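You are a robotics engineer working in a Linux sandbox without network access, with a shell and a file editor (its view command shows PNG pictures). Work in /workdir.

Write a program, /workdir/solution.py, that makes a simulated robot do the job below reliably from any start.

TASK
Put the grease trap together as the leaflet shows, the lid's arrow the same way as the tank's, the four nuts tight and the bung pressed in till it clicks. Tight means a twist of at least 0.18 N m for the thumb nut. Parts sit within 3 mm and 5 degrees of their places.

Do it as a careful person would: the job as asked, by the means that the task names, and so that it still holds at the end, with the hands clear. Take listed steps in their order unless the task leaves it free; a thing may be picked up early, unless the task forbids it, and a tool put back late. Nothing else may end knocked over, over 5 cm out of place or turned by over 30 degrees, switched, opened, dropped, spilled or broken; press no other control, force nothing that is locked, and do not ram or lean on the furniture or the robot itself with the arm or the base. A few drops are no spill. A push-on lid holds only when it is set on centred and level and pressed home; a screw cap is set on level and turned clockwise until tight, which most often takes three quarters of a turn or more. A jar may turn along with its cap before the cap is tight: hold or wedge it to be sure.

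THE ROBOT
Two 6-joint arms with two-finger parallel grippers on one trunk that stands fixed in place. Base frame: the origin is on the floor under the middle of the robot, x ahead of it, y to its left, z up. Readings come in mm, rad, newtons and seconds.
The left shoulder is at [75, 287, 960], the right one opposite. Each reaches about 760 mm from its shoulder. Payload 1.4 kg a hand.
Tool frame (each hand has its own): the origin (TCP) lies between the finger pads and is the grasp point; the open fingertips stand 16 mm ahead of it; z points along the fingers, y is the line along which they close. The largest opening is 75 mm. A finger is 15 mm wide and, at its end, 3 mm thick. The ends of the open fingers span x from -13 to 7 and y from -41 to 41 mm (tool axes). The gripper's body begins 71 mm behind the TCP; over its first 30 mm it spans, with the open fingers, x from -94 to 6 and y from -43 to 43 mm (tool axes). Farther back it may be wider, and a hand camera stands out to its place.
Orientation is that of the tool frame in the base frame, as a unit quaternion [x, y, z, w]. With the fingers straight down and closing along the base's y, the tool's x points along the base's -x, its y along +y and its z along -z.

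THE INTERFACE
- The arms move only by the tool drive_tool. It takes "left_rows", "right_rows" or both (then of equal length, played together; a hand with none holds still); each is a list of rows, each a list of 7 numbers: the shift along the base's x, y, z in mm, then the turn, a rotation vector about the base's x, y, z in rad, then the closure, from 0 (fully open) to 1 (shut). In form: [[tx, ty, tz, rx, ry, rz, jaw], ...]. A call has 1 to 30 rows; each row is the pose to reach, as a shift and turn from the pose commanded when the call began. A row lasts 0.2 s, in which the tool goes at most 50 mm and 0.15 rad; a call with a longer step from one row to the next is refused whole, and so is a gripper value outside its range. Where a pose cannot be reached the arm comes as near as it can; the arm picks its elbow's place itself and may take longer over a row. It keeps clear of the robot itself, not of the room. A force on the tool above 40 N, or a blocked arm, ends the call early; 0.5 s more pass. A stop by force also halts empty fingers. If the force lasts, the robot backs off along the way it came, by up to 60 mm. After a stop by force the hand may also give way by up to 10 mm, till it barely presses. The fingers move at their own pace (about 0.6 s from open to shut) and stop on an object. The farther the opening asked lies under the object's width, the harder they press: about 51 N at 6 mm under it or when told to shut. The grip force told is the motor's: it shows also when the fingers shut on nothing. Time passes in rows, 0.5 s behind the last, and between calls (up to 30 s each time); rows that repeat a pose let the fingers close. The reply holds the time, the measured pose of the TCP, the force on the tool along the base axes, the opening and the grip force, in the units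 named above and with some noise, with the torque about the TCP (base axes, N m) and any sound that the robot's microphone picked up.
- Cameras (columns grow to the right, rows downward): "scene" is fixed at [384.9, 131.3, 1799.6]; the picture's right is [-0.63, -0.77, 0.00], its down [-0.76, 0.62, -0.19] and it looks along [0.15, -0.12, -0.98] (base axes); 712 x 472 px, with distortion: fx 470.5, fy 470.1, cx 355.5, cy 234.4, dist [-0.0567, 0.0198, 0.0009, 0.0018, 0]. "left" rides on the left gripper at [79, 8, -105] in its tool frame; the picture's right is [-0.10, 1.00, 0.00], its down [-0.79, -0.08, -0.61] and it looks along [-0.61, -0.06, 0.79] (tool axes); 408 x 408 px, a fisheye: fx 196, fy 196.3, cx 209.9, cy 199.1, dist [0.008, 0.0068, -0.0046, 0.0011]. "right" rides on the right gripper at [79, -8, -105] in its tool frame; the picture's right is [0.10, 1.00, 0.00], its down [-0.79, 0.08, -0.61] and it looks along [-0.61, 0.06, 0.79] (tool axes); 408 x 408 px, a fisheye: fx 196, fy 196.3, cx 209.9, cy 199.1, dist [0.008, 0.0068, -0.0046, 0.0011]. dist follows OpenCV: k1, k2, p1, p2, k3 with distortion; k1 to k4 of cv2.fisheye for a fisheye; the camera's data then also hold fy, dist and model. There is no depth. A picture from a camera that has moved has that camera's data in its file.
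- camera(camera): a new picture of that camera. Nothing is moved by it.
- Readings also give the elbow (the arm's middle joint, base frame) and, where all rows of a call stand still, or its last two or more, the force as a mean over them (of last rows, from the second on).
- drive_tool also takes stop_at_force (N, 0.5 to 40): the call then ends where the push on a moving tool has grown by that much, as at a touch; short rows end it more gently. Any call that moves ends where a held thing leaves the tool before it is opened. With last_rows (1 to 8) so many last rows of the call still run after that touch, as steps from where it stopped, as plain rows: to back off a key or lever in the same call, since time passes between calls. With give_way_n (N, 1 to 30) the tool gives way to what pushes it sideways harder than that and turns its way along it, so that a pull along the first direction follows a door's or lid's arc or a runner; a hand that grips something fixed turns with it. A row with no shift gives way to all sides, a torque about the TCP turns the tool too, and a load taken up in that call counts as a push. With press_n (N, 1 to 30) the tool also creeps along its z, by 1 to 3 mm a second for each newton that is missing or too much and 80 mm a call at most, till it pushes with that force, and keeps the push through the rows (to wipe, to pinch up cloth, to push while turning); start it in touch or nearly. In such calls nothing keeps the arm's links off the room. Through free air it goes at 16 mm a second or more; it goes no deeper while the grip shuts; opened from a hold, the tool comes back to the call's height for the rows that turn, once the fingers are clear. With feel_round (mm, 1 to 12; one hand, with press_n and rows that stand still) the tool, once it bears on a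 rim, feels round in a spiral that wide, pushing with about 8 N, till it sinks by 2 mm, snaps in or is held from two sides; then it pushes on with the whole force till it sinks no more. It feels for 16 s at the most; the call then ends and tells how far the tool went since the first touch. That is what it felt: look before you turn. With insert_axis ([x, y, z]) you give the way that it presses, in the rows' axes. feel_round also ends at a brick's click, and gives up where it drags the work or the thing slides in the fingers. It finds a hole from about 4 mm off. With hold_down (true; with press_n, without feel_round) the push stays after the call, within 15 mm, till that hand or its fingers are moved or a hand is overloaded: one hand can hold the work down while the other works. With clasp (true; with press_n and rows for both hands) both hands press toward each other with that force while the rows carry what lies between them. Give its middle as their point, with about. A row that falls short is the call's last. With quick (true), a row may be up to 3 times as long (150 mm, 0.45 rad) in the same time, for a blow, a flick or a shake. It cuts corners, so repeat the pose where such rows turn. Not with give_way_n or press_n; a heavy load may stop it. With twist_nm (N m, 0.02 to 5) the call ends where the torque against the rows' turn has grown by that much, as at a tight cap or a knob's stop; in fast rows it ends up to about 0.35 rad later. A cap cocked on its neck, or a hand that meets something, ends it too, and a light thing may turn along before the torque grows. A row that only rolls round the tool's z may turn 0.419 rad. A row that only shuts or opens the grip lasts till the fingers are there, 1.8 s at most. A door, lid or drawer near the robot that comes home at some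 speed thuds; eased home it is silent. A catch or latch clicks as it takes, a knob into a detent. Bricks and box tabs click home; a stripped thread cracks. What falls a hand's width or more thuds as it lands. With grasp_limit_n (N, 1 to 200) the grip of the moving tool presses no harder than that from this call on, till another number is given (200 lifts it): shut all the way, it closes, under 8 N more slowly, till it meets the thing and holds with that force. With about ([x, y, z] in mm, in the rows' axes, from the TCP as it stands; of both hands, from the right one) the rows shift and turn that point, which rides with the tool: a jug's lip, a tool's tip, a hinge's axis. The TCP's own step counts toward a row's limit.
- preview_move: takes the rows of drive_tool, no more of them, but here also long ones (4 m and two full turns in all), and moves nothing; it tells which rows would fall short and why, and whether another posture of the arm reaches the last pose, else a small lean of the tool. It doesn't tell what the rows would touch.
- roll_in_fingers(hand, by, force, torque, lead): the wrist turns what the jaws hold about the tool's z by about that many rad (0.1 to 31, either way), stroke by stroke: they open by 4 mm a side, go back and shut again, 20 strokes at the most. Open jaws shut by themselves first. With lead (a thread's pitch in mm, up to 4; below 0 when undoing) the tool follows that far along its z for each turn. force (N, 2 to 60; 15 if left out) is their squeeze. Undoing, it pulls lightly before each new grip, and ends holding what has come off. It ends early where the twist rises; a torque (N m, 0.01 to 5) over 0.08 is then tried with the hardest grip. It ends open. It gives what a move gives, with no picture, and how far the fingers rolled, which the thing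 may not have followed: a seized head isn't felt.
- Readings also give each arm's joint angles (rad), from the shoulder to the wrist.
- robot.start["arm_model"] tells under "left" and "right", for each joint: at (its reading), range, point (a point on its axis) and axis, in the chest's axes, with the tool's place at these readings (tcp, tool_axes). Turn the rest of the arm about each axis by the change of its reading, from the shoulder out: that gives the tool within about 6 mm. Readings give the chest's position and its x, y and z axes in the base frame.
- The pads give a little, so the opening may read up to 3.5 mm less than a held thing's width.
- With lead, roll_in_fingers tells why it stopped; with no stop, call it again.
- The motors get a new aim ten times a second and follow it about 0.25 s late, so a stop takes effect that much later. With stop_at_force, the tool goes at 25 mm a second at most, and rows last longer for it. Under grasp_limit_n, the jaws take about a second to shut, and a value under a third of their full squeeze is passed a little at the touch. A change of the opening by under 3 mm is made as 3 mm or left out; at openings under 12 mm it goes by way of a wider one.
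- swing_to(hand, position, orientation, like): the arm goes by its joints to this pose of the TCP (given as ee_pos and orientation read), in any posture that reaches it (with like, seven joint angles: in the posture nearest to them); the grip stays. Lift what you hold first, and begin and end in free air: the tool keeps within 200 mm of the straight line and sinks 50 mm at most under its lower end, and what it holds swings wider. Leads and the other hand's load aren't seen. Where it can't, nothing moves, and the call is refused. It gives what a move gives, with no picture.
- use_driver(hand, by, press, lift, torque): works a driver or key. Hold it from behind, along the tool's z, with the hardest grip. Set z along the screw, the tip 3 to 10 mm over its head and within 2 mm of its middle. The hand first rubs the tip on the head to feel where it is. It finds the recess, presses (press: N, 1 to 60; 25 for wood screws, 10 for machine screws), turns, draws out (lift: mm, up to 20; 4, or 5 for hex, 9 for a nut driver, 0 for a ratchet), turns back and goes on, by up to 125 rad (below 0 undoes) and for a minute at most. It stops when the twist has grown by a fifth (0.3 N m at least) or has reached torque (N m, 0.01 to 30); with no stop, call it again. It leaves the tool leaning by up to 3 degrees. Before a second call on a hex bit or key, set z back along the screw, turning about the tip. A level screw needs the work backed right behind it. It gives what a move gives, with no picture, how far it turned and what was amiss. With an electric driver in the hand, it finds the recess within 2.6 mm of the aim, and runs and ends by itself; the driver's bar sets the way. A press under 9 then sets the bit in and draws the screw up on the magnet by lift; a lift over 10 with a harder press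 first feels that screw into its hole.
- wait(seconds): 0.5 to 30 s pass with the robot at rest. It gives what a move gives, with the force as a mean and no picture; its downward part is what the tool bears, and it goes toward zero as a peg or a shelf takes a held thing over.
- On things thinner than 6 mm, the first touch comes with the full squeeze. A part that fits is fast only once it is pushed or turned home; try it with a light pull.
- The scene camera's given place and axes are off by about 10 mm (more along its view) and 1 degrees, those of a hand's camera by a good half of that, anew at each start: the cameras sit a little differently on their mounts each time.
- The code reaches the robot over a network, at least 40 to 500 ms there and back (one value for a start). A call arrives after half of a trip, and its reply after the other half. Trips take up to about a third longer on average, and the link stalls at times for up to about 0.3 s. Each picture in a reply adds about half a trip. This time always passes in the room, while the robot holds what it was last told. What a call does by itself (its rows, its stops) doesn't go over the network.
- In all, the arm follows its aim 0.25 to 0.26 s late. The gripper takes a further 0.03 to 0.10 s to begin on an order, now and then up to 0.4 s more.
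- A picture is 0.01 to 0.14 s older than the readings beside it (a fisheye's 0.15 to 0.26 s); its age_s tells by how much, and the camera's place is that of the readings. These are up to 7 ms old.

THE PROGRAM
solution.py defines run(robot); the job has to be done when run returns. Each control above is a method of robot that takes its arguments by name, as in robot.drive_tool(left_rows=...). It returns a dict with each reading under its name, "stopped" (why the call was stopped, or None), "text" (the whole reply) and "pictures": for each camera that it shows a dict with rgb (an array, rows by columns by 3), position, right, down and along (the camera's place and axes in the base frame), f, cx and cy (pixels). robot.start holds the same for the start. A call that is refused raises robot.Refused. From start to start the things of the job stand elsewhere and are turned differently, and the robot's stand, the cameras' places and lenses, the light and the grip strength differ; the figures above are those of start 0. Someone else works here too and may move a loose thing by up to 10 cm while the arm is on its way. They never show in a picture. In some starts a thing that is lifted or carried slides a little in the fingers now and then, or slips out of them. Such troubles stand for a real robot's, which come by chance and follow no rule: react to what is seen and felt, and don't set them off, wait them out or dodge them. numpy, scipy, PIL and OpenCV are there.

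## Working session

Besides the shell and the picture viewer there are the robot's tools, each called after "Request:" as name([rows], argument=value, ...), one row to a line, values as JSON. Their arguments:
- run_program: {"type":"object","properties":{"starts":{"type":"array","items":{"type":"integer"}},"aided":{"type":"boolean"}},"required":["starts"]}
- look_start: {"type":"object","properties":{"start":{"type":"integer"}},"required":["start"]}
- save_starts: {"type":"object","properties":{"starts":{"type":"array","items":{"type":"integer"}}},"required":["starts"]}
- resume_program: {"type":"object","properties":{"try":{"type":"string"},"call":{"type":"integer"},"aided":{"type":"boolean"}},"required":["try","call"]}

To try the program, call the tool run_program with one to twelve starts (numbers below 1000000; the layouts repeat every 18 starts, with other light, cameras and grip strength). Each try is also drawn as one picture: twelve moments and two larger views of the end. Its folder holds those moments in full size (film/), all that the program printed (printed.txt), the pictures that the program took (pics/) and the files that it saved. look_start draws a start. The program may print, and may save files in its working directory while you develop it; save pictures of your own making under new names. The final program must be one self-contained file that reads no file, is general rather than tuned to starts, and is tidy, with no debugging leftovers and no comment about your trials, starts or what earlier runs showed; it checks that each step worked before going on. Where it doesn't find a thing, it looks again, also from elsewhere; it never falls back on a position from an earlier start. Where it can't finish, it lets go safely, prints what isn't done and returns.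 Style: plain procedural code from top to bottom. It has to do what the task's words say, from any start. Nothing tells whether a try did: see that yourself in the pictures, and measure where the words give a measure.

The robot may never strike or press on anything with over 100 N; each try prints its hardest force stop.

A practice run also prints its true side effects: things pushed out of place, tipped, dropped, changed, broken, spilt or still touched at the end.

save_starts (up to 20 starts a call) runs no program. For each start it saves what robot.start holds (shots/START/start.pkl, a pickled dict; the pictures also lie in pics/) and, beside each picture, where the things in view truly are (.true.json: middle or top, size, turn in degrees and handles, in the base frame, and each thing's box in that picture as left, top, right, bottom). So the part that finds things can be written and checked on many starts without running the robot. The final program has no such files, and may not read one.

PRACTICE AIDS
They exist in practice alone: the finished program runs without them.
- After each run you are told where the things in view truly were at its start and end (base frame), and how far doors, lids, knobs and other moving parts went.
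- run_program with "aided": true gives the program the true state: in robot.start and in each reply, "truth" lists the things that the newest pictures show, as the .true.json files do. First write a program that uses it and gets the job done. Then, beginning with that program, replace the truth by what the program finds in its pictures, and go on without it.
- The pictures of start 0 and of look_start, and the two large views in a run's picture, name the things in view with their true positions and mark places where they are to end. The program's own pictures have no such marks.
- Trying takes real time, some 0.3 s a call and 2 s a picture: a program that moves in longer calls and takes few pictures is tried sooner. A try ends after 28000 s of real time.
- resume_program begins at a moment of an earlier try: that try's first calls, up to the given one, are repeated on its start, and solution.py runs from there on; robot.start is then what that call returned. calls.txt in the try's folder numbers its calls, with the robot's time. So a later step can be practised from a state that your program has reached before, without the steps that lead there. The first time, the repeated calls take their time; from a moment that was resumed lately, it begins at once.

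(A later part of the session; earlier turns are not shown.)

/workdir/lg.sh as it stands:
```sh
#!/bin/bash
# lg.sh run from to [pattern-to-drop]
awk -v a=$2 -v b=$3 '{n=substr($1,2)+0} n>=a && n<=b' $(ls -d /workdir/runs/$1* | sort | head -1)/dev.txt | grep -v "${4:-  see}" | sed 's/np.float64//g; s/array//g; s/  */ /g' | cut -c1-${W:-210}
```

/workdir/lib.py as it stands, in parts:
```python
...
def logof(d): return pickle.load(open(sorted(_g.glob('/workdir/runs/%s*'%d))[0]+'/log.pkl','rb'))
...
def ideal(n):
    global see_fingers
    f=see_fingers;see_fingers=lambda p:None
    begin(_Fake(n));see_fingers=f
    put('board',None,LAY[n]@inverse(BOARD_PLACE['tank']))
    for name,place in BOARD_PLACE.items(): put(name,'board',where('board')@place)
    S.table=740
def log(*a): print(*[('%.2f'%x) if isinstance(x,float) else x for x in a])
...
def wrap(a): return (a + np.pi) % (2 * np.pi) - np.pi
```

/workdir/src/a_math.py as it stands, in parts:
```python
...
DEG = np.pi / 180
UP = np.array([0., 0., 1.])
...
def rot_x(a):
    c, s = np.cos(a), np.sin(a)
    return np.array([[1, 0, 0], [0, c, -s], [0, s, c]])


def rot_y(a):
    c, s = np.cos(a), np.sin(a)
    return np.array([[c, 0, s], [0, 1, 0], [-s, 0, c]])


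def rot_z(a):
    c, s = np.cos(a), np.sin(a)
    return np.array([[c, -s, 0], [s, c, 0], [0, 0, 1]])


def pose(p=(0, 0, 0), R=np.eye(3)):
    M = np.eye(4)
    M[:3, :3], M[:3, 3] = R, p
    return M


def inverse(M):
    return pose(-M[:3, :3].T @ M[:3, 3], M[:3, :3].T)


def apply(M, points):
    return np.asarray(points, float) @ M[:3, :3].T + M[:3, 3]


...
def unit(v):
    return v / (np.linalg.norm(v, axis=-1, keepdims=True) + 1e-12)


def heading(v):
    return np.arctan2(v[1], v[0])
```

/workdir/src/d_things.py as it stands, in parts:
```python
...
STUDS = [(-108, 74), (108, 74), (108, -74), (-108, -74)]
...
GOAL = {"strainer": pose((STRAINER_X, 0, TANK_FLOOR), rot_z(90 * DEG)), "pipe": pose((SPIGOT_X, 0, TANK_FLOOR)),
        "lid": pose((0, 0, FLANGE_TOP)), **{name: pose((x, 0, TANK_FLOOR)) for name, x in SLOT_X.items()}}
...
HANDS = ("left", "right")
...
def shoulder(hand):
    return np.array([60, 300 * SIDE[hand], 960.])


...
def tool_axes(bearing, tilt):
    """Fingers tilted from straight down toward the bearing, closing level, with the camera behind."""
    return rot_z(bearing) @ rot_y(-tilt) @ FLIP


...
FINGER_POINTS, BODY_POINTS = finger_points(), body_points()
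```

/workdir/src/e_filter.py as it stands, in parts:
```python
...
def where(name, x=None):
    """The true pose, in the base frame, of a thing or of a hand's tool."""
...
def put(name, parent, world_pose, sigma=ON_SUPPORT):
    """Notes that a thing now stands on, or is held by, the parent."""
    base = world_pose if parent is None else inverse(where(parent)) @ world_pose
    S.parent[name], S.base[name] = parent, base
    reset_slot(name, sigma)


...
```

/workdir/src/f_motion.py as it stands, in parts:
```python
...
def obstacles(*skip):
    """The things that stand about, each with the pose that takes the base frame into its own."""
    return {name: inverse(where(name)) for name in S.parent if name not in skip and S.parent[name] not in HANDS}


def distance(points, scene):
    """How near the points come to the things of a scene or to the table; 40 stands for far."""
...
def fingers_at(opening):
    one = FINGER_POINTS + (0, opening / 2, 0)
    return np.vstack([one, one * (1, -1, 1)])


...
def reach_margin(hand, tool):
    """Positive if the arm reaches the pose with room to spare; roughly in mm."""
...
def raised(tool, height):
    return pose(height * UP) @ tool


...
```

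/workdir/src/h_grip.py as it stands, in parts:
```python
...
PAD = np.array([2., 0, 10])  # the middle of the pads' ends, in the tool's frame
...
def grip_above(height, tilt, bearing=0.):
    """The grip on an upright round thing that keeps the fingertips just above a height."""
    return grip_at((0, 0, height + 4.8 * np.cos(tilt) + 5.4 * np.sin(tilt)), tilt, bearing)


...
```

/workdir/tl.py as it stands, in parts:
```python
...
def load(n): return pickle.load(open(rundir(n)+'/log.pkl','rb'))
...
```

```bash
cd /workdir; cat dev/full.py; cat build.py; cat lib.py; ls dev
```

```text
DEV['troubles']=7
"""build.py final | build.py dev/x.py [run call]"""
import sys,glob,base64,zlib
src=''.join(open(f).read() for f in sorted(glob.glob('/workdir/src/[a-z]_*.py')))
if sys.argv[1]=='final':
    src=''.join(l for l in src.splitlines(True) if not l.rstrip().endswith('#dev'))
else:
    src+=open('/workdir/dev/wrap.py').read()+open(sys.argv[1]).read()
    if len(sys.argv)>2:
        d=sorted(glob.glob('/workdir/runs/%s*'%sys.argv[2]))[0];print(d)
        src+='\nRESUME=(%d,%r)\n'%(int(sys.argv[3]),base64.b64encode(zlib.compress(open(d+'/ck_%s.pkl'%sys.argv[3],'rb').read())).decode())
    src+='\nrun=_dev_run(run)\n'
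open('/workdir/solution.py','w').write(src);compile(src,'s','exec')
import glob as _g, sys as _s
for _f in sorted(_g.glob('/workdir/src/[a-y]_*.py')): exec(compile(open(_f).read(),_f,'exec'))
from tl import load,sheet,rundir
def draw(pic,items,s=2,gamma=.75,crop=None):
    im=cv2.resize((255*(pic['rgb']/255.)**gamma).astype(np.uint8),None,fx=s,fy=s,interpolation=cv2.INTER_CUBIC)
    for uv,col in items:
        for i,p in enumerate(uv):
            c=col if isinstance(col,tuple) else ((0,255,0) if col[i]>.5 else (255,0,0))
            cv2.circle(im,tuple(int(v*16) for v in (p+.5)*s-.5),10 if s<4 else 16,c,-1,cv2.LINE_AA,4)
    if crop: im=im[crop[1]*s:(crop[1]+crop[3])*s,crop[0]*s:(crop[0]+crop[2])*s]
    return im
def truth_pose(l,name,k=0,z=752.):
    t=[t for t in l['truth'] if name in t['name']][k]
    return pose(t['centre'][:2]+[z],rot_z(t['yaw']*DEG))
def adj(M):
    R,p=M[:3,:3],M[:3,3];A=np.zeros((6,6));A[:3,:3]=A[3:,3:]=R;A[:3,3:]=np.cross(p,R.T).T;return A
def ortho(pic,M,o,ex,ey,w,h,s):
    a,b=np.meshgrid(np.arange(0,w,1/s),np.arange(0,h,1/s))
    P=np.array(o)+a[...,None]*np.array(ex)+b[...,None]*np.array(ey)
    uv=project(pic,apply(M,P)).astype(np.float32)
    return cv2.remap(pic['rgb'],uv[...,0],uv[...,1],cv2.INTER_CUBIC)
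import pickle
from tl import plot
def logof(d): return pickle.load(open(sorted(_g.glob('/workdir/runs/%s*'%d))[0]+'/log.pkl','rb'))
def restore(p):
    for k,v in pickle.loads(pickle.dumps(p['state'])).items(): setattr(S,k,v)
    pic=dict(p['pic']);pic['rgb']=cv2.imdecode(p['png'],1);pic['camera']=p['cam'];return pic
class _Fake:
    def __init__(s,n): s.start=pickle.load(open('/workdir/shots/%d/start.pkl'%n,'rb'))
LAY=pickle.load(open('/workdir/lay.pkl','rb'))
def ideal(n):
    global see_fingers
    f=see_fingers;see_fingers=lambda p:None
    begin(_Fake(n));see_fingers=f
    put('board',None,LAY[n]@inverse(BOARD_PLACE['tank']))
    for name,place in BOARD_PLACE.items(): put(name,'board',where('board')@place)
    S.table=740
def log(*a): print(*[('%.2f'%x) if isinstance(x,float) else x for x in a])
def tell(*a): pass
def wrap(a): return (a + np.pi) % (2 * np.pi) - np.pi
b1.py
common.py
full.py
l1.py
l2.py
n1.py
n2.py
n3.py
n4.py
n5.py
n6.py
p1.py
stop.py
t1.py
wrap.py
x1.py
x2.py
```

```bash
cd /workdir; W=230 ./lg.sh 039_start113 926 946 "  see" | head -50; ls runs/039_start113 runs/039_start113/film
```

```text
[934] truth nut 3 [ 35.7 -99.4 0. ] yaw -8.00 tilt 0 | belief [ 35.7 -98.6 -0.5] yaw 1.2 tilt 0.4
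[936] closing in [-23.2 -11.8 -80.6 0.1 0.8 -0.8] F [-18.7 12.5 25.7] T [ -16. -117. 40.] open 42.20 grip 0.10 lag [ -21.1 149.6 52.2 -226.8 2.6 -24. ]
[938] !! stopped in row 1 (left hand): the arm was blocked (hand on something outside); the commanded pose is now the measured one
[938] TROUBLE near left nut the left arm was stopped: stopped in row 1 (left hand): the arm was blocked (hand on something outside); the commanded pose is now the measured one
[938] == trouble near left nut t=1557 real=1222
[940] plan nut 3 -25.21 left lean 0.0 [ 0. 0. 10.6] 25.00 take reach/room 37 -5.30 short 0 leave reach/room [65, 55] 8.70
[945] !! stopped in row 1 (left hand): the force on the tool passed its limit at 40 N (the readings are from after the stop); the commanded pose is now the measured one
[945] TROUBLE near left nut the left arm was stopped: stopped in row 1 (left hand): the force on the tool passed its limit at 40 N (the readings are from after the stop); the commanded pose is now the measured one
[945] == trouble near left nut t=1570 real=1236
runs/039_start113:
calls.txt
ck_0.pkl
ck_120.pkl
ck_129.pkl
ck_133.pkl
ck_157.pkl
ck_170.pkl
ck_174.pkl
ck_207.pkl
ck_217.pkl
ck_219.pkl
ck_237.pkl
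ck_245.pkl
ck_249.pkl
ck_278.pkl
ck_289.pkl
ck_293.pkl
ck_312.pkl
ck_323.pkl
ck_327.pkl
ck_358.pkl
ck_43.pkl
ck_494.pkl
ck_518.pkl
ck_543.pkl
ck_557.pkl
ck_56.pkl
ck_561.pkl
ck_586.pkl
ck_60.pkl
ck_768.pkl
ck_794.pkl
ck_804.pkl
ck_808.pkl
ck_825.pkl
ck_89.pkl
ck_925.pkl
ck_938.pkl
ck_945.pkl
ck_95.pkl
ck_956.pkl
ck_967.pkl
ck_978.pkl
ck_989.pkl
ck_99.pkl
dev.txt
film
film.png
log.pkl
pics
printed.txt
solution.py

runs/039_start113/film:
00_0s.png
01_45s.png
02_90s.png
03_155s.png
04_254s.png
05_398s.png
06_551s.png
07_766s.png
08_947s.png
09_1167s.png
10_1361s.png
11_1655s.png
```

```bash
cd /workdir; cat dev/wrap.py; cat show.py
```

```text
# ================================================================ development harness (not in the final program)
import pickle as _pk, time as _time, copy as _copy, traceback as _tb, base64 as _b64, zlib as _zl
np.set_printoptions(precision=1, suppress=True, linewidth=220)
DEV = dict(n=0, truth=None, pics=[], calls=[], t0=_time.time())
def _state(): return _copy.deepcopy({k: v for k, v in vars(S).items() if not k.startswith('__') and k not in ('robot', 'picture', 'reply')})
class _Proxy:
    def __init__(s, r): s.r = r; s.start = r.start; s.Refused = r.Refused
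    def __getattr__(s, name):
        f = getattr(s.r, name)
        def call(**k):
            out = f(**k); DEV['n'] += 1
            if out.get('truth') and name == 'camera': DEV['truth'] = out['truth']
            if name == 'camera':
                DEV['pics'].append(dict(n=DEV['n'], cam=k['camera'], pic={a: b for a, b in out['pictures'][k['camera']].items() if a != 'rgb'}, png=cv2.imencode('.png', out['pictures'][k['camera']]['rgb'])[1], state=_state(), truth=out.get('truth'), fits=[], note=DEV.get('note')))
            else:
                DEV['calls'].append(dict(n=DEV['n'], name=name, k=k, out={a: b for a, b in out.items() if a not in ('pictures', 'truth')}, note=DEV.get('note')))
                for l in out['text'].split('\n'):
                    if not any(l.startswith(p) for p in ('stops so far', 'time_s', 'left_', 'right_', 'chest', 'left joints allow', 'right joints allow')) and l.strip(): log('!!', l[:260])
            return out
        return call
_lines = []
def log(*a):
    s = '[%d] ' % DEV['n'] + ' '.join(('%.2f' % x) if isinstance(x, float) else str(x) for x in a); _lines.append(s)
    open('dev.txt', 'a').write(s + '\n')
_tf0 = try_fit
def try_fit(picture, name, *a, **k):
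    fit, seen, H = _tf0(picture, name, *a, **k)
    if DEV['pics']: DEV['pics'][-1]['fits'].append(dict(name=name, seen=seen, **({k: fit[k] for k in ('pose', 'match', 'count', 'matches', 'information', 'score')} | {'uv': fit['samples']['uv']} if fit else {})))
    return fit, seen, H
_see0 = see
def see(picture, name, *a, **k):
    before = inverse(camera_at(picture['camera'])) @ where(name)
    r = _see0(picture, name, *a, **k)
    f = DEV['pics'][-1]['fits'][-1] if DEV['pics'] and DEV['pics'][-1]['fits'] else {}
    log('  see', picture['camera'], name, r, *((f['count'], float(f['match'])) if 'count' in f else ()), between(before, inverse(camera_at(picture['camera'])) @ where(name)) * [1, 1, 1, 57.3, 57.3, 57.3])
    return r
_TN = dict(tank='tank', screen='screen', baffle='baffle', weir='weir', strainer='strainer', pipe='pipe', lid='lid', bung='bung', nut='nut')
_HH = dict(tank=66, screen=45, baffle=46, weir=36, strainer=46, pipe=40, lid=16, bung=12.5, nut=9)
def truth_of(name):
    key = name.split()[0]; c = [t for t in DEV['truth'] or [] if key in t['name'] and 'leaflet' not in t['name']]
    if not c: return None
    p = apply(where(name), (0, 0, _HH[key]))
    return min(c, key=lambda t: np.linalg.norm(np.array(t['centre']) - p))
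def tell(name):
    """truth and belief, both in the tank's frame"""
    t, k = truth_of(name), truth_of('tank') or DEV.get('tank')
    if t is None or k is None: return log('  truth', name, 'not shown')
    DEV['tank'] = k; W = pose(k['centre'][:2] + [752], rot_z(k['yaw'] * DEG)); M = inverse(where('tank')) @ where(name)
    log('  truth', name, apply(inverse(W), t['centre']) - (0, 0, _HH[name.split()[0]]), 'yaw', t['yaw'] - k['yaw'], 'tilt', t['tilt'], '| belief', apply(M, (0, 0, _HH[name.split()[0]])) - (0, 0, _HH[name.split()[0]]), 'yaw %.1f tilt %.1f' % (heading(M[:3, 0]) / DEG, np.arccos(min(M[2, 2], 1)) / DEG))
def checkpoint(label):
    DEV['note'] = label; log('== ' + label, 't=%.0f real=%.0f' % (S.reply['time_s'], _time.time() - DEV['t0']))
    _pk.dump(_state(), open('ck_%d.pkl' % DEV['n'], 'wb'))
RESUME = None
def resumed(robot):
    if RESUME is None: return False
    for k, v in _pk.loads(_zl.decompress(_b64.b64decode(RESUME[1]))).items(): setattr(S, k, v)
    S.robot = robot; DEV['n'] = RESUME[0]; take_reply(robot.wait(seconds=.5)); return True
def _dev_run(main):
    def run(robot):
        robot = _Proxy(robot); DEV['truth'] = robot.start.get('truth')
        try: main(robot)
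        except BaseException as e:
            log('EXC', _tb.format_exc()[-1500:]); print('EXC', repr(e))
        log('end real=%.0f' % (_time.time() - DEV['t0']))
        _pk.dump(dict(pics=DEV['pics'], calls=DEV['calls']), open('log.pkl', 'wb'))
    return run
def rd(hand): 
    r=S.reply;return 'F',np.array(r[hand+'_contact_force']),'T',np.array(r[hand+'_wrist_torque'])*100,'open',r[hand+'_opening'],'grip',r[hand+'_finger_force'],'lag',trailing(hand)*1e3
def rel(name,to='tank'):
    M=inverse(where(to))@where(name);return M[:3,3],'tilt',np.arctan2(M[:2,2],M[2,2])/DEG
_att0=attempt
def attempt(what,*a):
    S.step=what; r=_att0(what,*a)
    if DEV.get('stop')==what: raise SystemExit
    return r
_ck0=checkpoint
def checkpoint(label):
    S.done=label.startswith('done '); _ck0(label)
    DEV['nt']=DEV.get('nt',0)+label.startswith('trouble')
    if DEV.get('stop')==label or DEV['nt']>=DEV.get('troubles',99): raise SystemExit
def resumed_at(robot,steps):
    if not resumed(robot): return 0
    return [s[0] for s in steps].index(S.step)+S.done
_begin0=begin
def begin(robot): return _begin0(robot) if RESUME is None else None
_res0=resumed
def resumed(robot):
    r=_res0(robot)
    if r and not hasattr(S,'jaws'):
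        S.jaws=dict(JAWS); S.first_axes={k:where('board')[:3,:3] for k in S.drawn_from}
    return r
"""show.py run n1 n2 ... [crop=x,y,w,h] [s=2] [raw=1]"""
from lib import *
import sys
L=logof(sys.argv[1]);ns=[int(a) for a in sys.argv[2:] if '=' not in a];o=dict(a.split('=') for a in sys.argv[2:] if '=' in a)
crop=eval(o['crop']) if 'crop' in o else None;s=int(o.get('s',1 if crop is None else 3));ims=[];lab=[]
for p in L['pics']:
    if p['n'] in ns or not ns:
        pic=restore(p);ims.append(draw(pic,[] if 'raw' in o else [(f['uv'],f['matches']) for f in p['fits'] if 'uv' in f],s,crop=crop));lab.append(p['n'])
sheet(ims,int(o.get('cols',min(len(ims),max(1,1700//ims[0].shape[1])))),labels=lab)
```

```bash
cd /workdir; grep -h "plan nut" runs/039_start113/dev.txt runs/039_start112/dev.txt | cut -c1-200; python3 show.py 039_start113 930 934 936 raw=1 s=1; cat s24.py
```

```text
[312] plan nut 1 9.21 left lean 0.0 [ 0.  -0.  11.1] 40.00 take reach/room 142 3.00 short 0 leave reach/room [35, 26] 8.70
[312] plan nut 2 2.01 left lean 0.0 [-0.   0.  11.2] 45.00 take reach/room 177 3.00 short 0 leave reach/room [56, 48] 8.70
[312] plan nut 3 5.89 left lean 0.0 [-0.   0.  11.1] 40.00 take reach/room 118 2.70 short 0 leave reach/room [35, 26] 8.70
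[312] plan nut 4 7.96 left lean 0.0 [-0.   0.  11.1] 40.00 take reach/room 67 3.20 short 0 leave reach/room [35, 26] 8.70
[312] plan nut 1 9.21 left lean 0.0 [ 0.  -0.  11.1] 40.00 take reach/room 142 3.00 short 0 leave reach/room [35, 26] 8.70
[541] plan nut 2 7.30 right lean 0.0 [-0.   0.  11.1] 40.00 take reach/room 123 3.00 short 0 leave reach/room [37, 28] 7.90
[541] plan nut 3 7.65 right lean 0.0 [-0.   0.  11.1] 40.00 take reach/room 168 3.10 short 0 leave reach/room [37, 28] 7.90
[541] plan nut 4 3.06 right lean 0.0 [-0.   0.  11.2] 45.00 take reach/room 150 3.30 short 0 leave reach/room [58, 50] 8.00
[541] plan nut 3 7.65 right lean 0.0 [-0.   0.  11.1] 40.00 take reach/room 168 3.10 short 0 leave reach/room [37, 28] 7.90
[545] plan nut 2 7.75 right lean 0.0 [ 0.   0.  11.1] 40.00 take reach/room 143 3.00 short 0 leave reach/room [36, 28] 7.90
[545] plan nut 3 -29.10 right lean 0.0 [ 0.   0.  11.1] 40.00 take reach/room 173 -5.60 short 0 leave reach/room [36, 28] 7.90
[545] plan nut 4 3.06 right lean 0.0 [-0.   0.  11.2] 45.00 take reach/room 150 3.30 short 0 leave reach/room [58, 50] 7.90
[545] plan nut 2 7.75 right lean 0.0 [ 0.   0.  11.1] 40.00 take reach/room 143 3.00 short 0 leave reach/room [36, 28] 7.90
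[794] plan nut 3 -20.59 right lean 0.0 [0.  0.  8.8] 0.00 take reach/room 47 -3.50 short 0 leave reach/room [18, 10] 8.10
[794] plan nut 4 9.21 right lean 0.0 [ 0.   0.  10.4] 20.00 take reach/room 116 3.00 short 0 leave reach/room [62, 52] 8.10
[794] plan nut 4 9.21 right lean 0.0 [ 0.   0.  10.4] 20.00 take reach/room 116 3.00 short 0 leave reach/room [62, 52] 8.10
[925] plan nut 3 -26.07 left lean 0.0 [ 0.   0.  10.6] 25.00 take reach/room 37 -5.50 short 0 leave reach/room [65, 54] 8.80
[940] plan nut 3 -25.21 left lean 0.0 [ 0.   0.  10.6] 25.00 take reach/room 37 -5.30 short 0 leave reach/room [65, 55] 8.70
[947] plan nut 3 -24.69 left lean 0.0 [ 0.   0.  10.6] 25.00 take reach/room 38 -5.40 short 0 leave reach/room [65, 55] 8.70
[958] plan nut 3 -24.98 left lean 0.0 [ 0.   0.  10.6] 25.00 take reach/room 38 -5.60 short 0 leave reach/room [65, 55] 8.70
[969] plan nut 3 -25.44 left lean 0.0 [ 0.   0.  10.6] 25.00 take reach/room 38 -5.70 short 0 leave reach/room [65, 55] 8.70
[980] plan nut 3 -25.06 left lean 0.0 [ 0.   0.  10.9] 30.00 take reach/room 59 -5.00 short 0 leave reach/room [87, 76] 8.80
[263] plan nut 1 11.12 left lean 0.0 [0.  0.  8.8] 0.00 take reach/room 68 2.80 short 0 leave reach/room [35, 19] 8.70
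[263] plan nut 2 11.50 left lean 0.0 [0.  0.  8.8] 0.00 take reach/room 121 2.80 short 0 leave reach/room [35, 19] 8.70
[263] plan nut 3 11.76 left lean 0.0 [0.  0.  8.8] 0.00 take reach/room 166 2.80 short 0 leave reach/room [35, 19] 8.70
[263] plan nut 4 11.88 left lean 0.0 [0.  0.  8.8] 0.00 take reach/room 156 2.80 short 0 leave reach/room [35, 19] 8.70
[263] plan nut 4 11.88 left lean 0.0 [0.  0.  8.8] 0.00 take reach/room 156 2.80 short 0 leave reach/room [35, 19] 8.70
[390] plan nut 1 7.58 left lean 0.0 [ 0.   0.  10.6] 25.00 take reach/room 61 2.90 short 0 leave reach/room [41, 31] 8.90
[390] plan nut 2 6.31 left lean 0.0 [ 0.   0.  11.1] 40.00 take reach/room 76 3.10 short 0 leave reach/room [107, 97] 9.00
[390] plan nut 3 8.98 left lean 0.0 [ 0.   0.  10.6] 25.00 take reach/room 84 2.90 short 0 leave reach/room [41, 31] 8.90
[390] plan nut 3 8.98 left lean 0.0 [ 0.   0.  10.6] 25.00 take reach/room 84 2.90 short 0 leave reach/room [41, 31] 8.90
[396] plan nut 1 7.59 left lean 0.0 [ 0.   0.  10.6] 25.00 take reach/room 61 2.90 short 0 leave reach/room [41, 31] 8.90
[396] plan nut 2 6.31 left lean 0.0 [ 0.   0.  11.1] 40.00 take reach/room 76 3.10 short 0 leave reach/room [107, 97] 9.10
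[396] plan nut 3 -26.89 left lean 0.0 [ 0.   0.  10.9] 30.00 take reach/room 84 -5.70 short 0 leave reach/room [63, 53] 8.90
[396] plan nut 1 7.59 left lean 0.0 [ 0.   0.  10.6] 25.00 take reach/room 61 2.90 short 0 leave reach/room [41, 31] 8.90
[506] plan nut 2 11.08 left lean 0.0 [0.  0.  8.8] 0.00 take reach/room 121 2.80 short 0 leave reach/room [36, 21] 8.10
[506] plan nut 3 -17.00 left lean 0.0 [0.  0.  8.8] 0.00 take reach/room 97 -3.70 short 0 leave reach/room [36, 21] 8.10
[506] plan nut 2 11.08 left lean 0.0 [0.  0.  8.8] 0.00 take reach/room 121 2.80 short 0 leave reach/room [36, 21] 8.10
[636] plan nut 3 -13.57 left lean 0.0 [0.  0.  8.8] 0.00 take reach/room 97 -3.10 short 0 leave reach/room [94, 74] 8.80
[640] plan nut 3 -13.57 left lean 0.0 [0.  0.  8.8] 0.00 take reach/room 97 -3.10 short 0 leave reach/room [94, 74] 8.80
[643] plan nut 3 -13.57 left lean 0.0 [0.  0.  8.8] 0.00 take reach/room 97 -3.10 short 0 leave reach/room [94, 74] 8.80
[646] plan nut 3 -13.57 left lean 0.0 [0.  0.  8.8] 0.00 take reach/room 97 -3.10 short 0 leave reach/room [94, 74] 8.80
[649] plan nut 3 -13.57 left lean 0.0 [0.  0.  8.8] 0.00 take reach/room 97 -3.10 short 0 leave reach/room [94, 74] 8.80
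[652] plan nut 3 -13.57 left lean 0.0 [0.  0.  8.8] 0.00 take reach/room 97 -3.10 short 0 leave reach/room [94, 74] 8.80
exec(open("lib.py").read())
import time,sys
exec(open('src/h_grip.py').read());exec(open('src/i_steps.py').read())
def checkpoint(*a): pass
np.set_printoptions(precision=0,suppress=True,linewidth=200)
class Stop(Exception): pass
_log=log;LAST=[None]
def log(*a):
    if a[0]=='plan': LAST[0]=a
    elif a[0]!='far': _log('   ',*a)
def close_in(hand,name,grip,opening,hover):
    a=LAST[0];T=stand(name)@grip;K=inverse(where('tank'))@T
    print('  %-8s %5.1f %-5s tilt %2.0f bearing %4.0f'%(name,a[2],hand,a[6],wrap(heading(K[:3,0])+np.pi)/DEG),a[5],'take',a[8],a[9],'short',a[11],'leave',a[13],a[14]);S.last=hand,name;raise Stop
def swing_tank(k,turn):
    pivot=np.array([-.65*STUDS[k][0],0,0]);put('tank','board',where('tank')@pose(pivot,rot_z(turn))@pose(-pivot))
    M=inverse(where('board'))@where('tank');print('  tank',M[:2,3],round(heading(M[:3,0])/DEG))
def use(h): pass
what=sys.argv[2] if len(sys.argv)>2 else 'all'
for n in eval(sys.argv[1]):
    ideal(n);S.oriented=list(HANDS);S.setbacks=0;print('start',n);draw_near(0)
    for f,a,goal in [(fit_plate,p,pose((SLOT_X[p],0,18))) for p in SLOT_X]+[(fit_strainer,'strainer',pose((STRAINER_X,2,18),rot_z(90*DEG))),(centre_strainer,'strainer',pose((STRAINER_X,0,18),rot_z(90*DEG))),(fit_pipe,'pipe',pose((84,0,18))),(fit_lid,'lid',pose((0,0,114)))]:
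        try: f(a) if what=='all' or a in what else 0
        except Stop: pass
        put(a,'tank',where('tank')@goal)
    if what=='all' or 'nut' in what:
      for k in range(4):
        try: fit_nut(k)
        except Stop: pass
        put(S.last[1],'tank',where('tank')@pose((*STUDS[k],125)))
        try: stroke_range(*S.last)
        except Trouble as t: print(t)
        if k<2: push_back(k)
      try: fit_bung('bung')
      except Stop: pass
```

View /workdir/v/a.png

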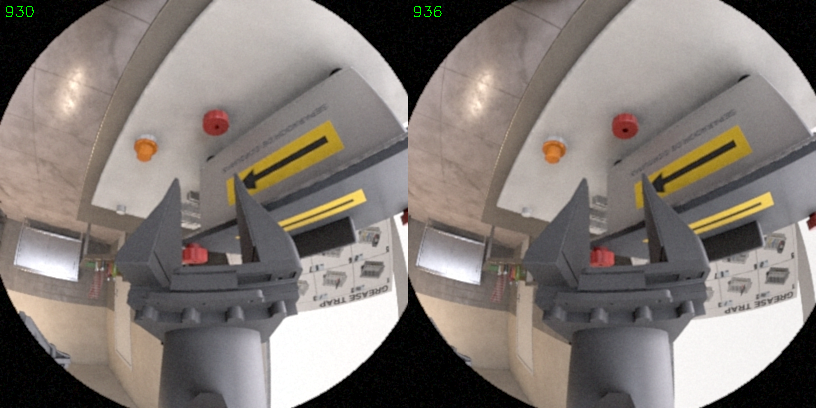

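```bash
cd /workdir; grep -h "truth nut 3" runs/039_start112/dev.txt | cut -c1-200 | head -3; W=200 ./lg.sh 039_start112 388 397 "  see" | grep -v "^\[390\] plan" | head; grep -l "has moved\|was not where" runs/*/dev.txt | while read f; do echo $f $(grep -h "TROUBLE.*\(has moved\|was not where\)" $f | cut -c1-70 | head -2); done; cat s37.py
```

```text
[388] turned 6.29 True 0.39 0.43 -1.04 [2.6 0.8 0.1] open 26.80 grip 36.20 lag [ 6.2 15.3 8.7 -18.3 -11.2 -52.5]
[388] truth nut 4 [-108.1 73.8 119. ] yaw 24.00 tilt 0 | belief [-108.5 73.7 119. ] yaw -0.7 tilt 0.7
[390] == done far left nut t=720 real=557
[390] == done sliding the tank's left end back t=720 real=557
[390] far 1 510.25
[392] crept 2.01
[394] guess nut 3 [376.5 303.9 753. ] -45.45 50 0.86 16.38
[394] TROUBLE far right nut the nut 3 has moved
[394] == trouble far right nut t=732 real=566
[396] far 1 510.18
runs/027_start14/dev.txt [8] TROUBLE screen the screen has moved [12] TROUBLE screen the screen has moved
runs/027_start6/dev.txt [67] TROUBLE screen the screen has moved [73] TROUBLE screen the screen has moved
runs/028_start14/dev.txt [31] TROUBLE screen the screen has moved [35] TROUBLE screen the screen has moved
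runs/034_start1/dev.txt [168] TROUBLE strainer the strainer was not where it was thought to be
runs/036_start0/dev.txt [264] TROUBLE lid the tank was not where it was thought to be [277] TROUBLE lid the tank was not where it was thought to be
runs/036_start14/dev.txt [129] TROUBLE weir the weir was not where it was thought to be
runs/038_start14/dev.txt [244] TROUBLE lid the lid was not where it was thought to be [258] TROUBLE lid the lid was not where it was thought to be
runs/039_start112/dev.txt [394] TROUBLE far right nut the nut 3 has moved
runs/039_start113/dev.txt [543] TROUBLE far right nut the nut 3 has moved
from lib import *
import sys
L=logof(sys.argv[1]);a,b=int(sys.argv[3]),int(sys.argv[4])
for p in L['pics']:
    if a<=p['n']<=b:
        for t in p['truth'] or []:
            if sys.argv[2] in t['name'] and 'leaflet' not in t['name']: print(p['n'],{k:v for k,v in t.items() if k in('centre','yaw','tilt')})
```

```bash
cd /workdir; cat > s46.py <<'E'
from lib import *
import sys,glob
# moves of nuts and others on the board between consecutive truths
for d in sorted(glob.glob('runs/03[3-9]*')):
    try: L=pickle.load(open(d+'/log.pkl','rb'))
    except Exception: continue
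    last={};tank=None
    for p in L['pics']:
        for t in p['truth'] or []:
            if 'tank' in t['name'] and 'leaflet' not in t['name']: tank=t
        for t in p['truth'] or []:
            n=t['name'];c=np.array(t['centre'])
            if n in last and np.linalg.norm(c-last[n])>15 and abs(c[2]-last[n][2])<3 and c[2]<800 and 'nut' not in n and tank:
                print(d,p['n'],n,last[n],c)
            last[n]=c
E
python3 s46.py | head -20; python3 - <<'E'
from lib import *
for r,n in (('039_start112',394),('039_start113',543)):
    L=logof(r)
    for p in L['pics']:
        if n-8<=p['n']<=n:
            tk=[t for t in p['truth'] if 'tank' in t['name'] and 'leaflet' not in t['name']]
            if not tk: continue
            W=pose(tk[0]['centre'][:2]+[752],rot_z(tk[0]['yaw']*DEG))
            print(r,p['n'],p['cam'],[(t['name'],apply(inverse(W),t['centre']).round(1).tolist()) for t in p['truth'] if 'nut' in t['name']])
E
```

```text
runs/034_start1 150 tart [200. 741. 754.] [260. 801. 754.]
runs/034_start1 154 tart [260. 801. 754.] [200. 741. 754.]
runs/034_start6 9 tart [666. 383. 754.] [750. 383. 754.]
runs/034_start6 11 tart [750. 383. 754.] [666. 383. 754.]
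runs/034_start6 11 tart [666. 383. 754.] [750. 383. 754.]
runs/034_start6 13 tart [750. 383. 754.] [666. 383. 754.]
runs/034_start6 13 tart [666. 383. 754.] [750. 383. 754.]
runs/034_start6 18 tart [750. 383. 754.] [666. 383. 754.]
runs/034_start6 18 tart [666. 383. 754.] [750. 383. 754.]
runs/034_start6 23 tart [750. 383. 754.] [666. 383. 754.]
runs/034_start6 23 tart [666. 383. 754.] [750. 383. 754.]
runs/034_start6 27 tart [750. 383. 754.] [666. 383. 754.]
runs/034_start6 27 tart [666. 383. 754.] [750. 383. 754.]
runs/034_start6 29 tart [750. 383. 754.] [666. 383. 754.]
runs/034_start6 29 tart [666. 383. 754.] [750. 383. 754.]
runs/034_start6 31 tart [750. 383. 754.] [666. 383. 754.]
runs/034_start6 31 tart [666. 383. 754.] [750. 383. 754.]
runs/034_start6 33 tart [750. 383. 754.] [666. 383. 754.]
runs/034_start6 33 tart [666. 383. 754.] [750. 383. 754.]
runs/034_start6 35 tart [750. 383. 754.] [666. 383. 754.]
039_start112 392 left [('thumb nut', [-124.7, -146.4, 9.0]), ('thumb nut', [-64.6, -146.1, 9.0]), ('thumb nut', [-6.2, -88.5, 9.0]), ('thumb nut', [-108.1, 73.8, 128.0])]
039_start112 394 left [('thumb nut', [-124.7, -146.4, 9.0]), ('thumb nut', [-64.6, -146.1, 9.0]), ('thumb nut', [-6.2, -88.5, 9.0]), ('thumb nut', [-108.1, 73.8, 128.0])]
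039_start113 536 right [('thumb nut', [-108.4, 73.6, 128.0]), ('thumb nut', [-48.2, -142.7, 9.0]), ('thumb nut', [11.7, -138.5, 9.0]), ('thumb nut', [71.5, -134.3, 9.0])]
039_start113 538 right [('thumb nut', [-108.7, 73.3, 128.0]), ('thumb nut', [-43.2, -140.3, 9.0]), ('thumb nut', [16.3, -133.0, 9.0]), ('thumb nut', [75.9, -125.7, 9.0])]
039_start113 541 right [('thumb nut', [-108.7, 73.3, 128.0]), ('thumb nut', [-43.2, -140.3, 9.0]), ('thumb nut', [16.3, -133.0, 9.0]), ('thumb nut', [75.9, -125.7, 9.0])]
039_start113 543 right [('thumb nut', [-108.7, 73.3, 128.0]), ('thumb nut', [-43.2, -140.3, 9.0]), ('thumb nut', [49.8, -85.6, 9.0]), ('thumb nut', [75.9, -125.7, 9.0])]Traceback (most recent call last):
  File "/workdir/s46.py", line 14, in <module>
    print(d,p['n'],n,last[n],c)
    ~~~~~^^^^^^^^^^^^^^^^^^^^^^
BrokenPipeError: [Errno 32] Broken pipe
```

```bash
cd /workdir; cat > s47.py <<'E'
exec(open("lib.py").read())
import sys
exec(open('src/h_grip.py').read())
np.set_printoptions(precision=0,suppress=True,linewidth=200)
def upin(tool):
    y=tool[:3,1];return unit(UP-y*y[2])
def bk(tool,h):
    up=upin(tool);ahead=np.cross(tool[:3,1],up)
    return pose(h*(up-ahead*np.clip(ahead@tool[:3,2],-.5,.5)))@tool
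OPEN=33
F=fingers_at(OPEN);UN=np.vstack([BODY_POINTS,F[F[:,0]<-45]])
for n in eval(sys.argv[1]):
  ideal(n)
  for a,g in GOAL.items(): put(a,'tank',where('tank')@g)
  for k,nut in enumerate(['nut 1','nut 2','nut 4']): put(nut,'tank',where('tank')@pose((*STUDS[k],120)))
  for spot in eval(sys.argv[2]):
    put('nut 3','board',where('tank')@pose((*spot,0)))
    scene=obstacles('nut 3');res=[]
    for hand in HANDS:
      for b in range(0,360,10):
        for t in range(-30,56,10):
          for lean in (0,-10,10,-15,15,-20,20,-25,25,-30,30):
            T=where('tank')@pose((*spot,0),rot_z((90+b)*DEG))@pose((0,0,12),rot_x(lean*DEG))@pose((0,0,-12))@grip_above(7,abs(t)*DEG)
            T=pose(apply(T,PAD),T[:3,:3]@rot_y((t-abs(t))*DEG))@pose(-PAD)
            r=min(reach_margin(hand,T),reach_margin(hand,bk(T,40))+3)
            if r<0: continue
            c=distance(apply(T,UN),scene)
            if c<2: continue
            c=min(c,*[distance(apply(M,UN),scene) for M in (bk(T,15),bk(T,36),raised(bk(T,25),30),raised(bk(T,25),60))])
            res.append((abs(lean),c,hand[0],b,t,round(r),round(distance(apply(T,F),scene),1)))
    az=[round(wrap(heading(where('nut 3')[:3,3]-shoulder(h))-heading(where('tank')[:3,1]))/DEG) for h in HANDS]
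    print(n,spot,'az',az,' | '.join('L%d c%.0f %s b%d t%d r%d f%.0f'%max(o) for l in (0,10,15,20,25,30) for o in [[x for x in res if x[0]==l]] if o))
E
time python3 s47.py "0,4,5,8,11,14" "[(0,-86),(40,-86)]"
```

```text
0 (0, -86) az [-39, 31] L10 c-1 l b210 t0 r16 f2 | L15 c-2 r b140 t0 r33 f1 | L20 c-3 r b110 t0 r118 f-0 | L25 c5 l b280 t50 r141 f-2 | L30 c10 l b290 t50 r152 f-3
0 (40, -86) az [-42, 27] L15 c-2 r b140 t0 r17 f1 | L20 c-3 r b120 t0 r94 f-0 | L25 c5 r b80 t50 r122 f-2 | L30 c10 r b70 t50 r93 f-3
4 (0, -86) az [-44, 18] L10 c-1 l b210 t0 r52 f2 | L15 c-2 l b230 t0 r121 f1 | L20 c-3 l b260 t0 r143 f-0 | L25 c3 r b70 t50 r9 f-2 | L30 c10 r b80 t50 r7 f-3
4 (40, -86) az [-48, 14] L10 c-1 l b210 t0 r68 f2 | L15 c-2 l b230 t0 r144 f1 | L20 c-3 l b260 t0 r176 f-0 | L25 c3 l b290 t50 r3 f-2 | L30 c10 r b70 t50 r28 f-3
5 (0, -86) az [-40, 32] L10 c-1 l b210 t0 r27 f2 | L15 c-2 r b140 t0 r35 f1 | L20 c-3 r b110 t0 r105 f-0 | L25 c5 r b80 t50 r145 f-2 | L30 c10 l b290 t50 r168 f-3
5 (40, -86) az [-43, 27] L10 c-1 l b210 t0 r11 f2 | L15 c-2 r b140 t0 r19 f1 | L20 c-3 r b120 t0 r95 f-0 | L25 c5 r b80 t50 r133 f-2 | L30 c10 r b70 t50 r105 f-3
8 (0, -86) az [-31, 21] L10 c-1 l b210 t0 r0 f2 | L15 c-2 l b230 t0 r77 f1 | L20 c-3 l b260 t0 r165 f-0 | L25 c5 l b280 t50 r31 f-2 | L30 c10 l b290 t50 r5 f-3
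8 (40, -86) az [-36, 18] L10 c-1 l b210 t0 r19 f2 | L15 c-2 l b230 t0 r95 f1 | L20 c-3 l b260 t0 r179 f-0 | L25 c5 l b280 t50 r45 f-2 | L30 c10 l b290 t50 r27 f-3
11 (0, -86) az [-50, 40] L10 c-1 r b150 t0 r33 f2 | L15 c-2 r b150 t0 r32 f1 | L20 c-3 r b110 t0 r170 f-0 | L25 c5 r b80 t50 r59 f-2 | L30 c10 l b280 t50 r74 f-3
11 (40, -86) az [-53, 36] L10 c-1 r b150 t0 r17 f2 | L15 c-2 r b150 t0 r15 f1 | L20 c-3 r b120 t0 r131 f-0 | L25 c5 l b280 t50 r115 f-2 | L30 c10 l b290 t50 r118 f-3
14 (0, -86) az [-49, 7] L10 c-1 l b210 t0 r70 f2 | L15 c-2 l b230 t0 r146 f1 | L20 c-3 l b260 t0 r185 f-0 | L25 c5 l b280 t50 r7 f-2 | L30 c10 l b290 t50 r7 f-3
14 (40, -86) az [-53, 4] L10 c-1 l b210 t0 r83 f2 | L15 c-2 l b230 t0 r157 f1 | L20 c-3 l b260 t0 r151 f-0 | L25 c5 l b280 t50 r38 f-2 | L30 c10 l b290 t50 r43 f-3
real	0m37.263s
user	0m36.562s
sys	0m0.136s
```

```bash
cd /workdir; cat > s47.py <<'E'
exec(open("lib.py").read())
import sys
exec(open('src/h_grip.py').read())
np.set_printoptions(precision=0,suppress=True,linewidth=200)
def upin(tool):
    y=tool[:3,1];return unit(UP-y*y[2])
def bk(tool,h,psi):
    up=upin(tool);ahead=np.cross(tool[:3,1],up)
    return pose(h*(up+ahead*psi))@tool
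OPEN=34
F=fingers_at(OPEN);UN=np.vstack([BODY_POINTS,F[F[:,0]<-45]])
for n in eval(sys.argv[1]):
  ideal(n)
  for a,g in GOAL.items(): put(a,'tank',where('tank')@g)
  for k,nut in enumerate(['nut 1','nut 2','nut 4']): put(nut,'tank',where('tank')@pose((*STUDS[k],120)))
  for spot in eval(sys.argv[2]):
    put('nut 3','board',where('tank')@pose((*spot,0)))
    scene=obstacles('nut 3');res=[]
    for hand in HANDS:
      for b in range(0,360,10):
        for t in range(-30,56,10):
          for lean in (0,-10,10,-15,15,-20,20,-25,25):
            T=where('tank')@pose((*spot,0),rot_z((90+b)*DEG))@pose((0,0,12),rot_x(lean*DEG))@pose((0,0,-12))@grip_above(7,abs(t)*DEG)
            T=pose(apply(T,PAD),T[:3,:3]@rot_y((t-abs(t))*DEG))@pose(-PAD)
            r=reach_margin(hand,T)
            if r<0: continue
            c=distance(apply(T,UN),scene)
            if c<0: continue
            c2,psi=max((min(c,*[distance(apply(M,UN),scene) for M in (bk(T,10,p),bk(T,25,p),raised(bk(T,25,p),30),raised(bk(T,25,p),60))]),p) for p in (-2,-1,0,1,2))
            res.append((abs(lean),round(c2,1),c,hand[0],b,t,psi,round(r)))
    print(n,spot,' | '.join('L%d c%.0f/%.0f %s b%d t%d p%d r%d'%max(o) for l in (0,10,15,20,25) for o in [[x for x in res if x[0]==l]] if o))
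E
time python3 s47.py "0,1,4,8,11,14,16" "[(0,-86),(40,-86)]"
```

```text
0 (0, -86) L0 c2/2 r b0 t-20 p0 r162 | L10 c2/3 l b210 t0 p2 r16 | L15 c4/3 l b210 t0 p2 r22 | L20 c-0/3 l b240 t0 p2 r35 | L25 c5/8 l b250 t0 p2 r41
0 (40, -86) L0 c2/2 r b0 t-20 p0 r136 | L10 c1/1 r b0 t-20 p0 r152 | L15 c3/3 l b210 t0 p2 r10 | L20 c2/2 r b140 t0 p2 r17 | L25 c5/8 r b110 t0 p2 r131
1 (0, -86) L0 c2/2 r b0 t-20 p0 r8 | L10 c2/3 l b210 t0 p2 r43 | L15 c4/3 l b210 t0 p2 r42 | L20 c-0/3 l b240 t0 p2 r127 | L25 c5/8 l b250 t0 p2 r124
1 (40, -86) L0 c2/2 r b0 t-20 p0 r21 | L10 c2/2 l b210 t0 p2 r59 | L15 c3/3 l b210 t0 p2 r59 | L20 c-0/3 l b240 t0 p2 r159 | L25 c5/8 l b250 t0 p2 r157
4 (0, -86) L0 c2/2 r b0 t-20 p0 r25 | L10 c2/3 l b210 t0 p2 r52 | L15 c4/3 l b210 t0 p2 r51 | L20 c-0/3 l b240 t0 p2 r113 | L25 c5/8 l b250 t0 p2 r110
4 (40, -86) L0 c2/2 r b0 t-20 p0 r39 | L10 c2/2 l b210 t0 p2 r68 | L15 c3/3 l b210 t0 p2 r67 | L20 c-0/3 l b240 t0 p2 r147 | L25 c5/8 l b250 t0 p2 r146
8 (0, -86) L0 c2/2 l b0 t-20 p0 r61 | L10 c2/3 l b210 t0 p2 r0 | L15 c1/4 l b220 t0 p2 r38 | L20 c-0/3 l b240 t0 p2 r116 | L25 c5/8 l b250 t0 p2 r134
8 (40, -86) L0 c2/2 l b0 t-20 p0 r93 | L10 c2/2 l b210 t0 p2 r19 | L15 c3/3 l b210 t0 p2 r17 | L20 c-0/3 l b240 t0 p2 r133 | L25 c5/8 l b250 t0 p2 r161
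11 (0, -86) L0 c-2/2 r b0 t-20 p2 r120 | L10 c2/3 r b150 t0 p2 r33 | L15 c4/3 r b150 t0 p2 r32 | L20 c-0/3 l b240 t0 p2 r143 | L25 c5/8 l b250 t0 p2 r145
11 (40, -86) L0 c0/0 r b150 t0 p2 r21 | L10 c2/3 r b150 t0 p2 r17 | L15 c4/3 r b150 t0 p2 r15 | L20 c2/2 r b150 t0 p2 r14 | L25 c5/8 r b110 t0 p2 r155
14 (0, -86) L0 c2/2 l b0 t-20 p0 r104 | L10 c2/3 l b210 t0 p2 r70 | L15 c4/3 l b210 t0 p2 r70 | L20 c-0/3 l b240 t0 p2 r155 | L25 c5/8 l b250 t0 p2 r155
14 (40, -86) L0 c2/2 r b0 t-20 p0 r0 | L10 c2/2 l b210 t0 p2 r83 | L15 c3/3 l b210 t0 p2 r82 | L20 c-0/3 l b240 t0 p2 r183 | L25 c5/8 l b250 t0 p2 r183
16 (0, -86) L0 c2/2 l b0 t-20 p0 r71 | L10 c2/3 l b210 t0 p2 r22 | L15 c4/3 l b210 t0 p2 r20 | L20 c-0/3 l b240 t0 p2 r137 | L25 c5/8 l b250 t0 p2 r139
16 (40, -86) L0 c2/2 l b0 t-20 p0 r107 | L10 c2/2 l b210 t0 p2 r39 | L15 c3/3 l b210 t0 p2 r38 | L20 c-0/3 l b240 t0 p2 r153 | L25 c5/8 l b250 t0 p2 r170
real	0m29.437s
user	0m28.730s
sys	0m0.120s
```

```bash
cd /workdir; cat > s48.py <<'E'
exec(open("lib.py").read())
import sys,time
from itertools import product
exec(open('src/h_grip.py').read())
np.set_printoptions(precision=0,suppress=True,linewidth=200)
F=fingers_at(0);UN=np.vstack([BODY_POINTS,F[F[:,0]<-45]])
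for n in eval(sys.argv[1]):
  ideal(n)
  for a,g in GOAL.items(): put(a,'tank',where('tank')@g)
  for k,nut in enumerate(['nut 1','nut 2','nut 4']): put(nut,'tank',where('tank')@pose((*STUDS[k],120)))
  for spot in eval(sys.argv[2]):
    name='nut 3';put(name,'board',where('tank')@pose((*spot,0)));t0=time.time()
    scene=obstacles(name);res=[]
    frame=where('tank')@pose((*spot,0),rot_z(90*DEG))
    for hand,side,turn,tilt,lean in product(HANDS,(1,-1),(60,75,90,105),(10,25,40),(25,30,35,40)):
        axes=rot_z(side*turn*DEG)@rot_x(-side*lean*DEG)@tool_axes(0,tilt*DEG)
        for depth in (22,18,15,12,9):
            path=[frame@pose((x,side*y,z),axes)@pose(-PAD) for x,y,z in [(depth-35,-28,50),(depth,-28,15),(depth,6,15),(-18,12,15),(-30,12,50)]]
            r=min(reach_margin(hand,M) for M in path)
            if r<0: break
            c=min(distance(apply(M,UN),scene) for M in path);f=min(distance(apply(M,F),scene) for M in path)
            if c>8 and f>3: res.append((depth,-lean,round(c),round(f,1),hand[0],side,turn,tilt,round(r)));break
    print(n,spot,sorted(res)[::-1][:3],len(res),round(time.time()-t0,1))
E
time python3 s48.py "0,1,8,11,14,16" "[(0,-88),(50,-86),(-40,-99)]"
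```

```text
0 (0, -88) [(12, -35, 8, np.float64(4.7), 'r', 1, 75, 40, 112), (12, -35, 8, np.float64(4.7), 'l', -1, 75, 40, 126), (12, -40, 14, np.float64(4.9), 'r', 1, 60, 40, 114)] 21 3.4
0 (50, -86) [(12, -40, 11, np.float64(3.1), 'r', 1, 75, 25, 111), (12, -40, 11, np.float64(3.1), 'l', -1, 75, 25, 50), (9, -35, 9, np.float64(5.9), 'r', 1, 60, 40, 93)] 16 3.2
0 (-40, -99) [(22, -35, 9, np.float64(5.9), 'r', 1, 60, 40, 147), (22, -35, 9, np.float64(5.9), 'l', -1, 60, 40, 139), (22, -35, 9, np.float64(5.7), 'l', -1, 75, 40, 153)] 41 2.4
1 (0, -88) [(12, -40, 13, np.float64(5.1), 'l', -1, 75, 25, 34), (12, -40, 8, np.float64(4.2), 'l', -1, 90, 25, 4), (9, -35, 8, np.float64(7.0), 'l', -1, 75, 25, 41)] 4 1.3
1 (50, -86) [(12, -40, 11, np.float64(3.1), 'l', -1, 75, 25, 81), (9, -35, 9, np.float64(5.9), 'l', -1, 60, 40, 54), (9, -35, 9, np.float64(5.7), 'l', -1, 75, 40, 26)] 9 1.5
1 (-40, -99) [] 0 0.8
8 (0, -88) [(12, -35, 8, np.float64(4.7), 'l', -1, 75, 40, 7), (12, -40, 14, np.float64(4.9), 'l', -1, 60, 40, 11), (12, -40, 13, np.float64(5.1), 'l', -1, 75, 25, 37)] 8 1.6
8 (50, -86) [(12, -40, 11, np.float64(3.1), 'l', -1, 75, 25, 77), (9, -35, 9, np.float64(5.9), 'l', -1, 60, 40, 53), (9, -35, 9, np.float64(5.7), 'l', -1, 75, 40, 35)] 8 1.7
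8 (-40, -99) [(22, -40, 12, np.float64(6.1), 'l', -1, 75, 25, 10), (22, -40, 9, np.float64(5.8), 'l', -1, 90, 10, 30), (18, -35, 10, np.float64(7.0), 'l', -1, 75, 25, 21)] 11 1.2
11 (0, -88) [(9, -35, 8, np.float64(7.0), 'r', 1, 75, 25, 100), (9, -35, 8, np.float64(7.0), 'l', -1, 75, 25, 147), (9, -40, 11, np.float64(7.8), 'r', 1, 90, 10, 116)] 6 2.8
11 (50, -86) [(9, -40, 9, np.float64(5.8), 'r', 1, 90, 10, 75), (9, -40, 9, np.float64(5.8), 'l', -1, 90, 10, 119)] 2 3.1
11 (-40, -99) [(18, -35, 10, np.float64(7.0), 'r', 1, 75, 25, 133), (18, -35, 10, np.float64(7.0), 'l', -1, 75, 25, 110), (15, -30, 9, np.float64(6.5), 'r', 1, 75, 40, 84)] 14 2.4
14 (0, -88) [(12, -35, 8, np.float64(4.7), 'l', -1, 75, 40, 15), (12, -40, 14, np.float64(4.9), 'l', -1, 60, 40, 45), (12, -40, 14, np.float64(4.3), 'l', -1, 75, 40, 10)] 9 1.3
14 (50, -86) [(12, -40, 11, np.float64(3.1), 'l', -1, 75, 25, 121), (9, -35, 9, np.float64(5.9), 'l', -1, 60, 40, 93), (9, -35, 9, np.float64(5.7), 'l', -1, 75, 40, 60)] 8 1.4
14 (-40, -99) [(22, -40, 9, np.float64(5.8), 'l', -1, 90, 10, 59), (15, -35, 8, np.float64(7.7), 'l', -1, 90, 10, 67), (15, -40, 11, np.float64(7.8), 'l', -1, 105, 10, 21)] 5 0.9
16 (0, -88) [(12, -35, 8, np.float64(4.7), 'l', -1, 75, 40, 5), (12, -40, 14, np.float64(4.9), 'l', -1, 60, 40, 18), (12, -40, 13, np.float64(5.1), 'l', -1, 75, 25, 45)] 8 1.5
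16 (50, -86) [(12, -40, 11, np.float64(3.1), 'l', -1, 75, 25, 89), (9, -35, 9, np.float64(5.9), 'l', -1, 60, 40, 63), (9, -35, 9, np.float64(5.7), 'l', -1, 75, 40, 41)] 8 1.6
16 (-40, -99) [(22, -40, 10, np.float64(6.1), 'l', -1, 75, 25, 13), (22, -40, 9, np.float64(5.8), 'l', -1, 90, 10, 36), (18, -35, 10, np.float64(7.0), 'l', -1, 75, 25, 23)] 9 1.1
real	0m33.708s
user	0m33.325s
sys	0m0.427s
```

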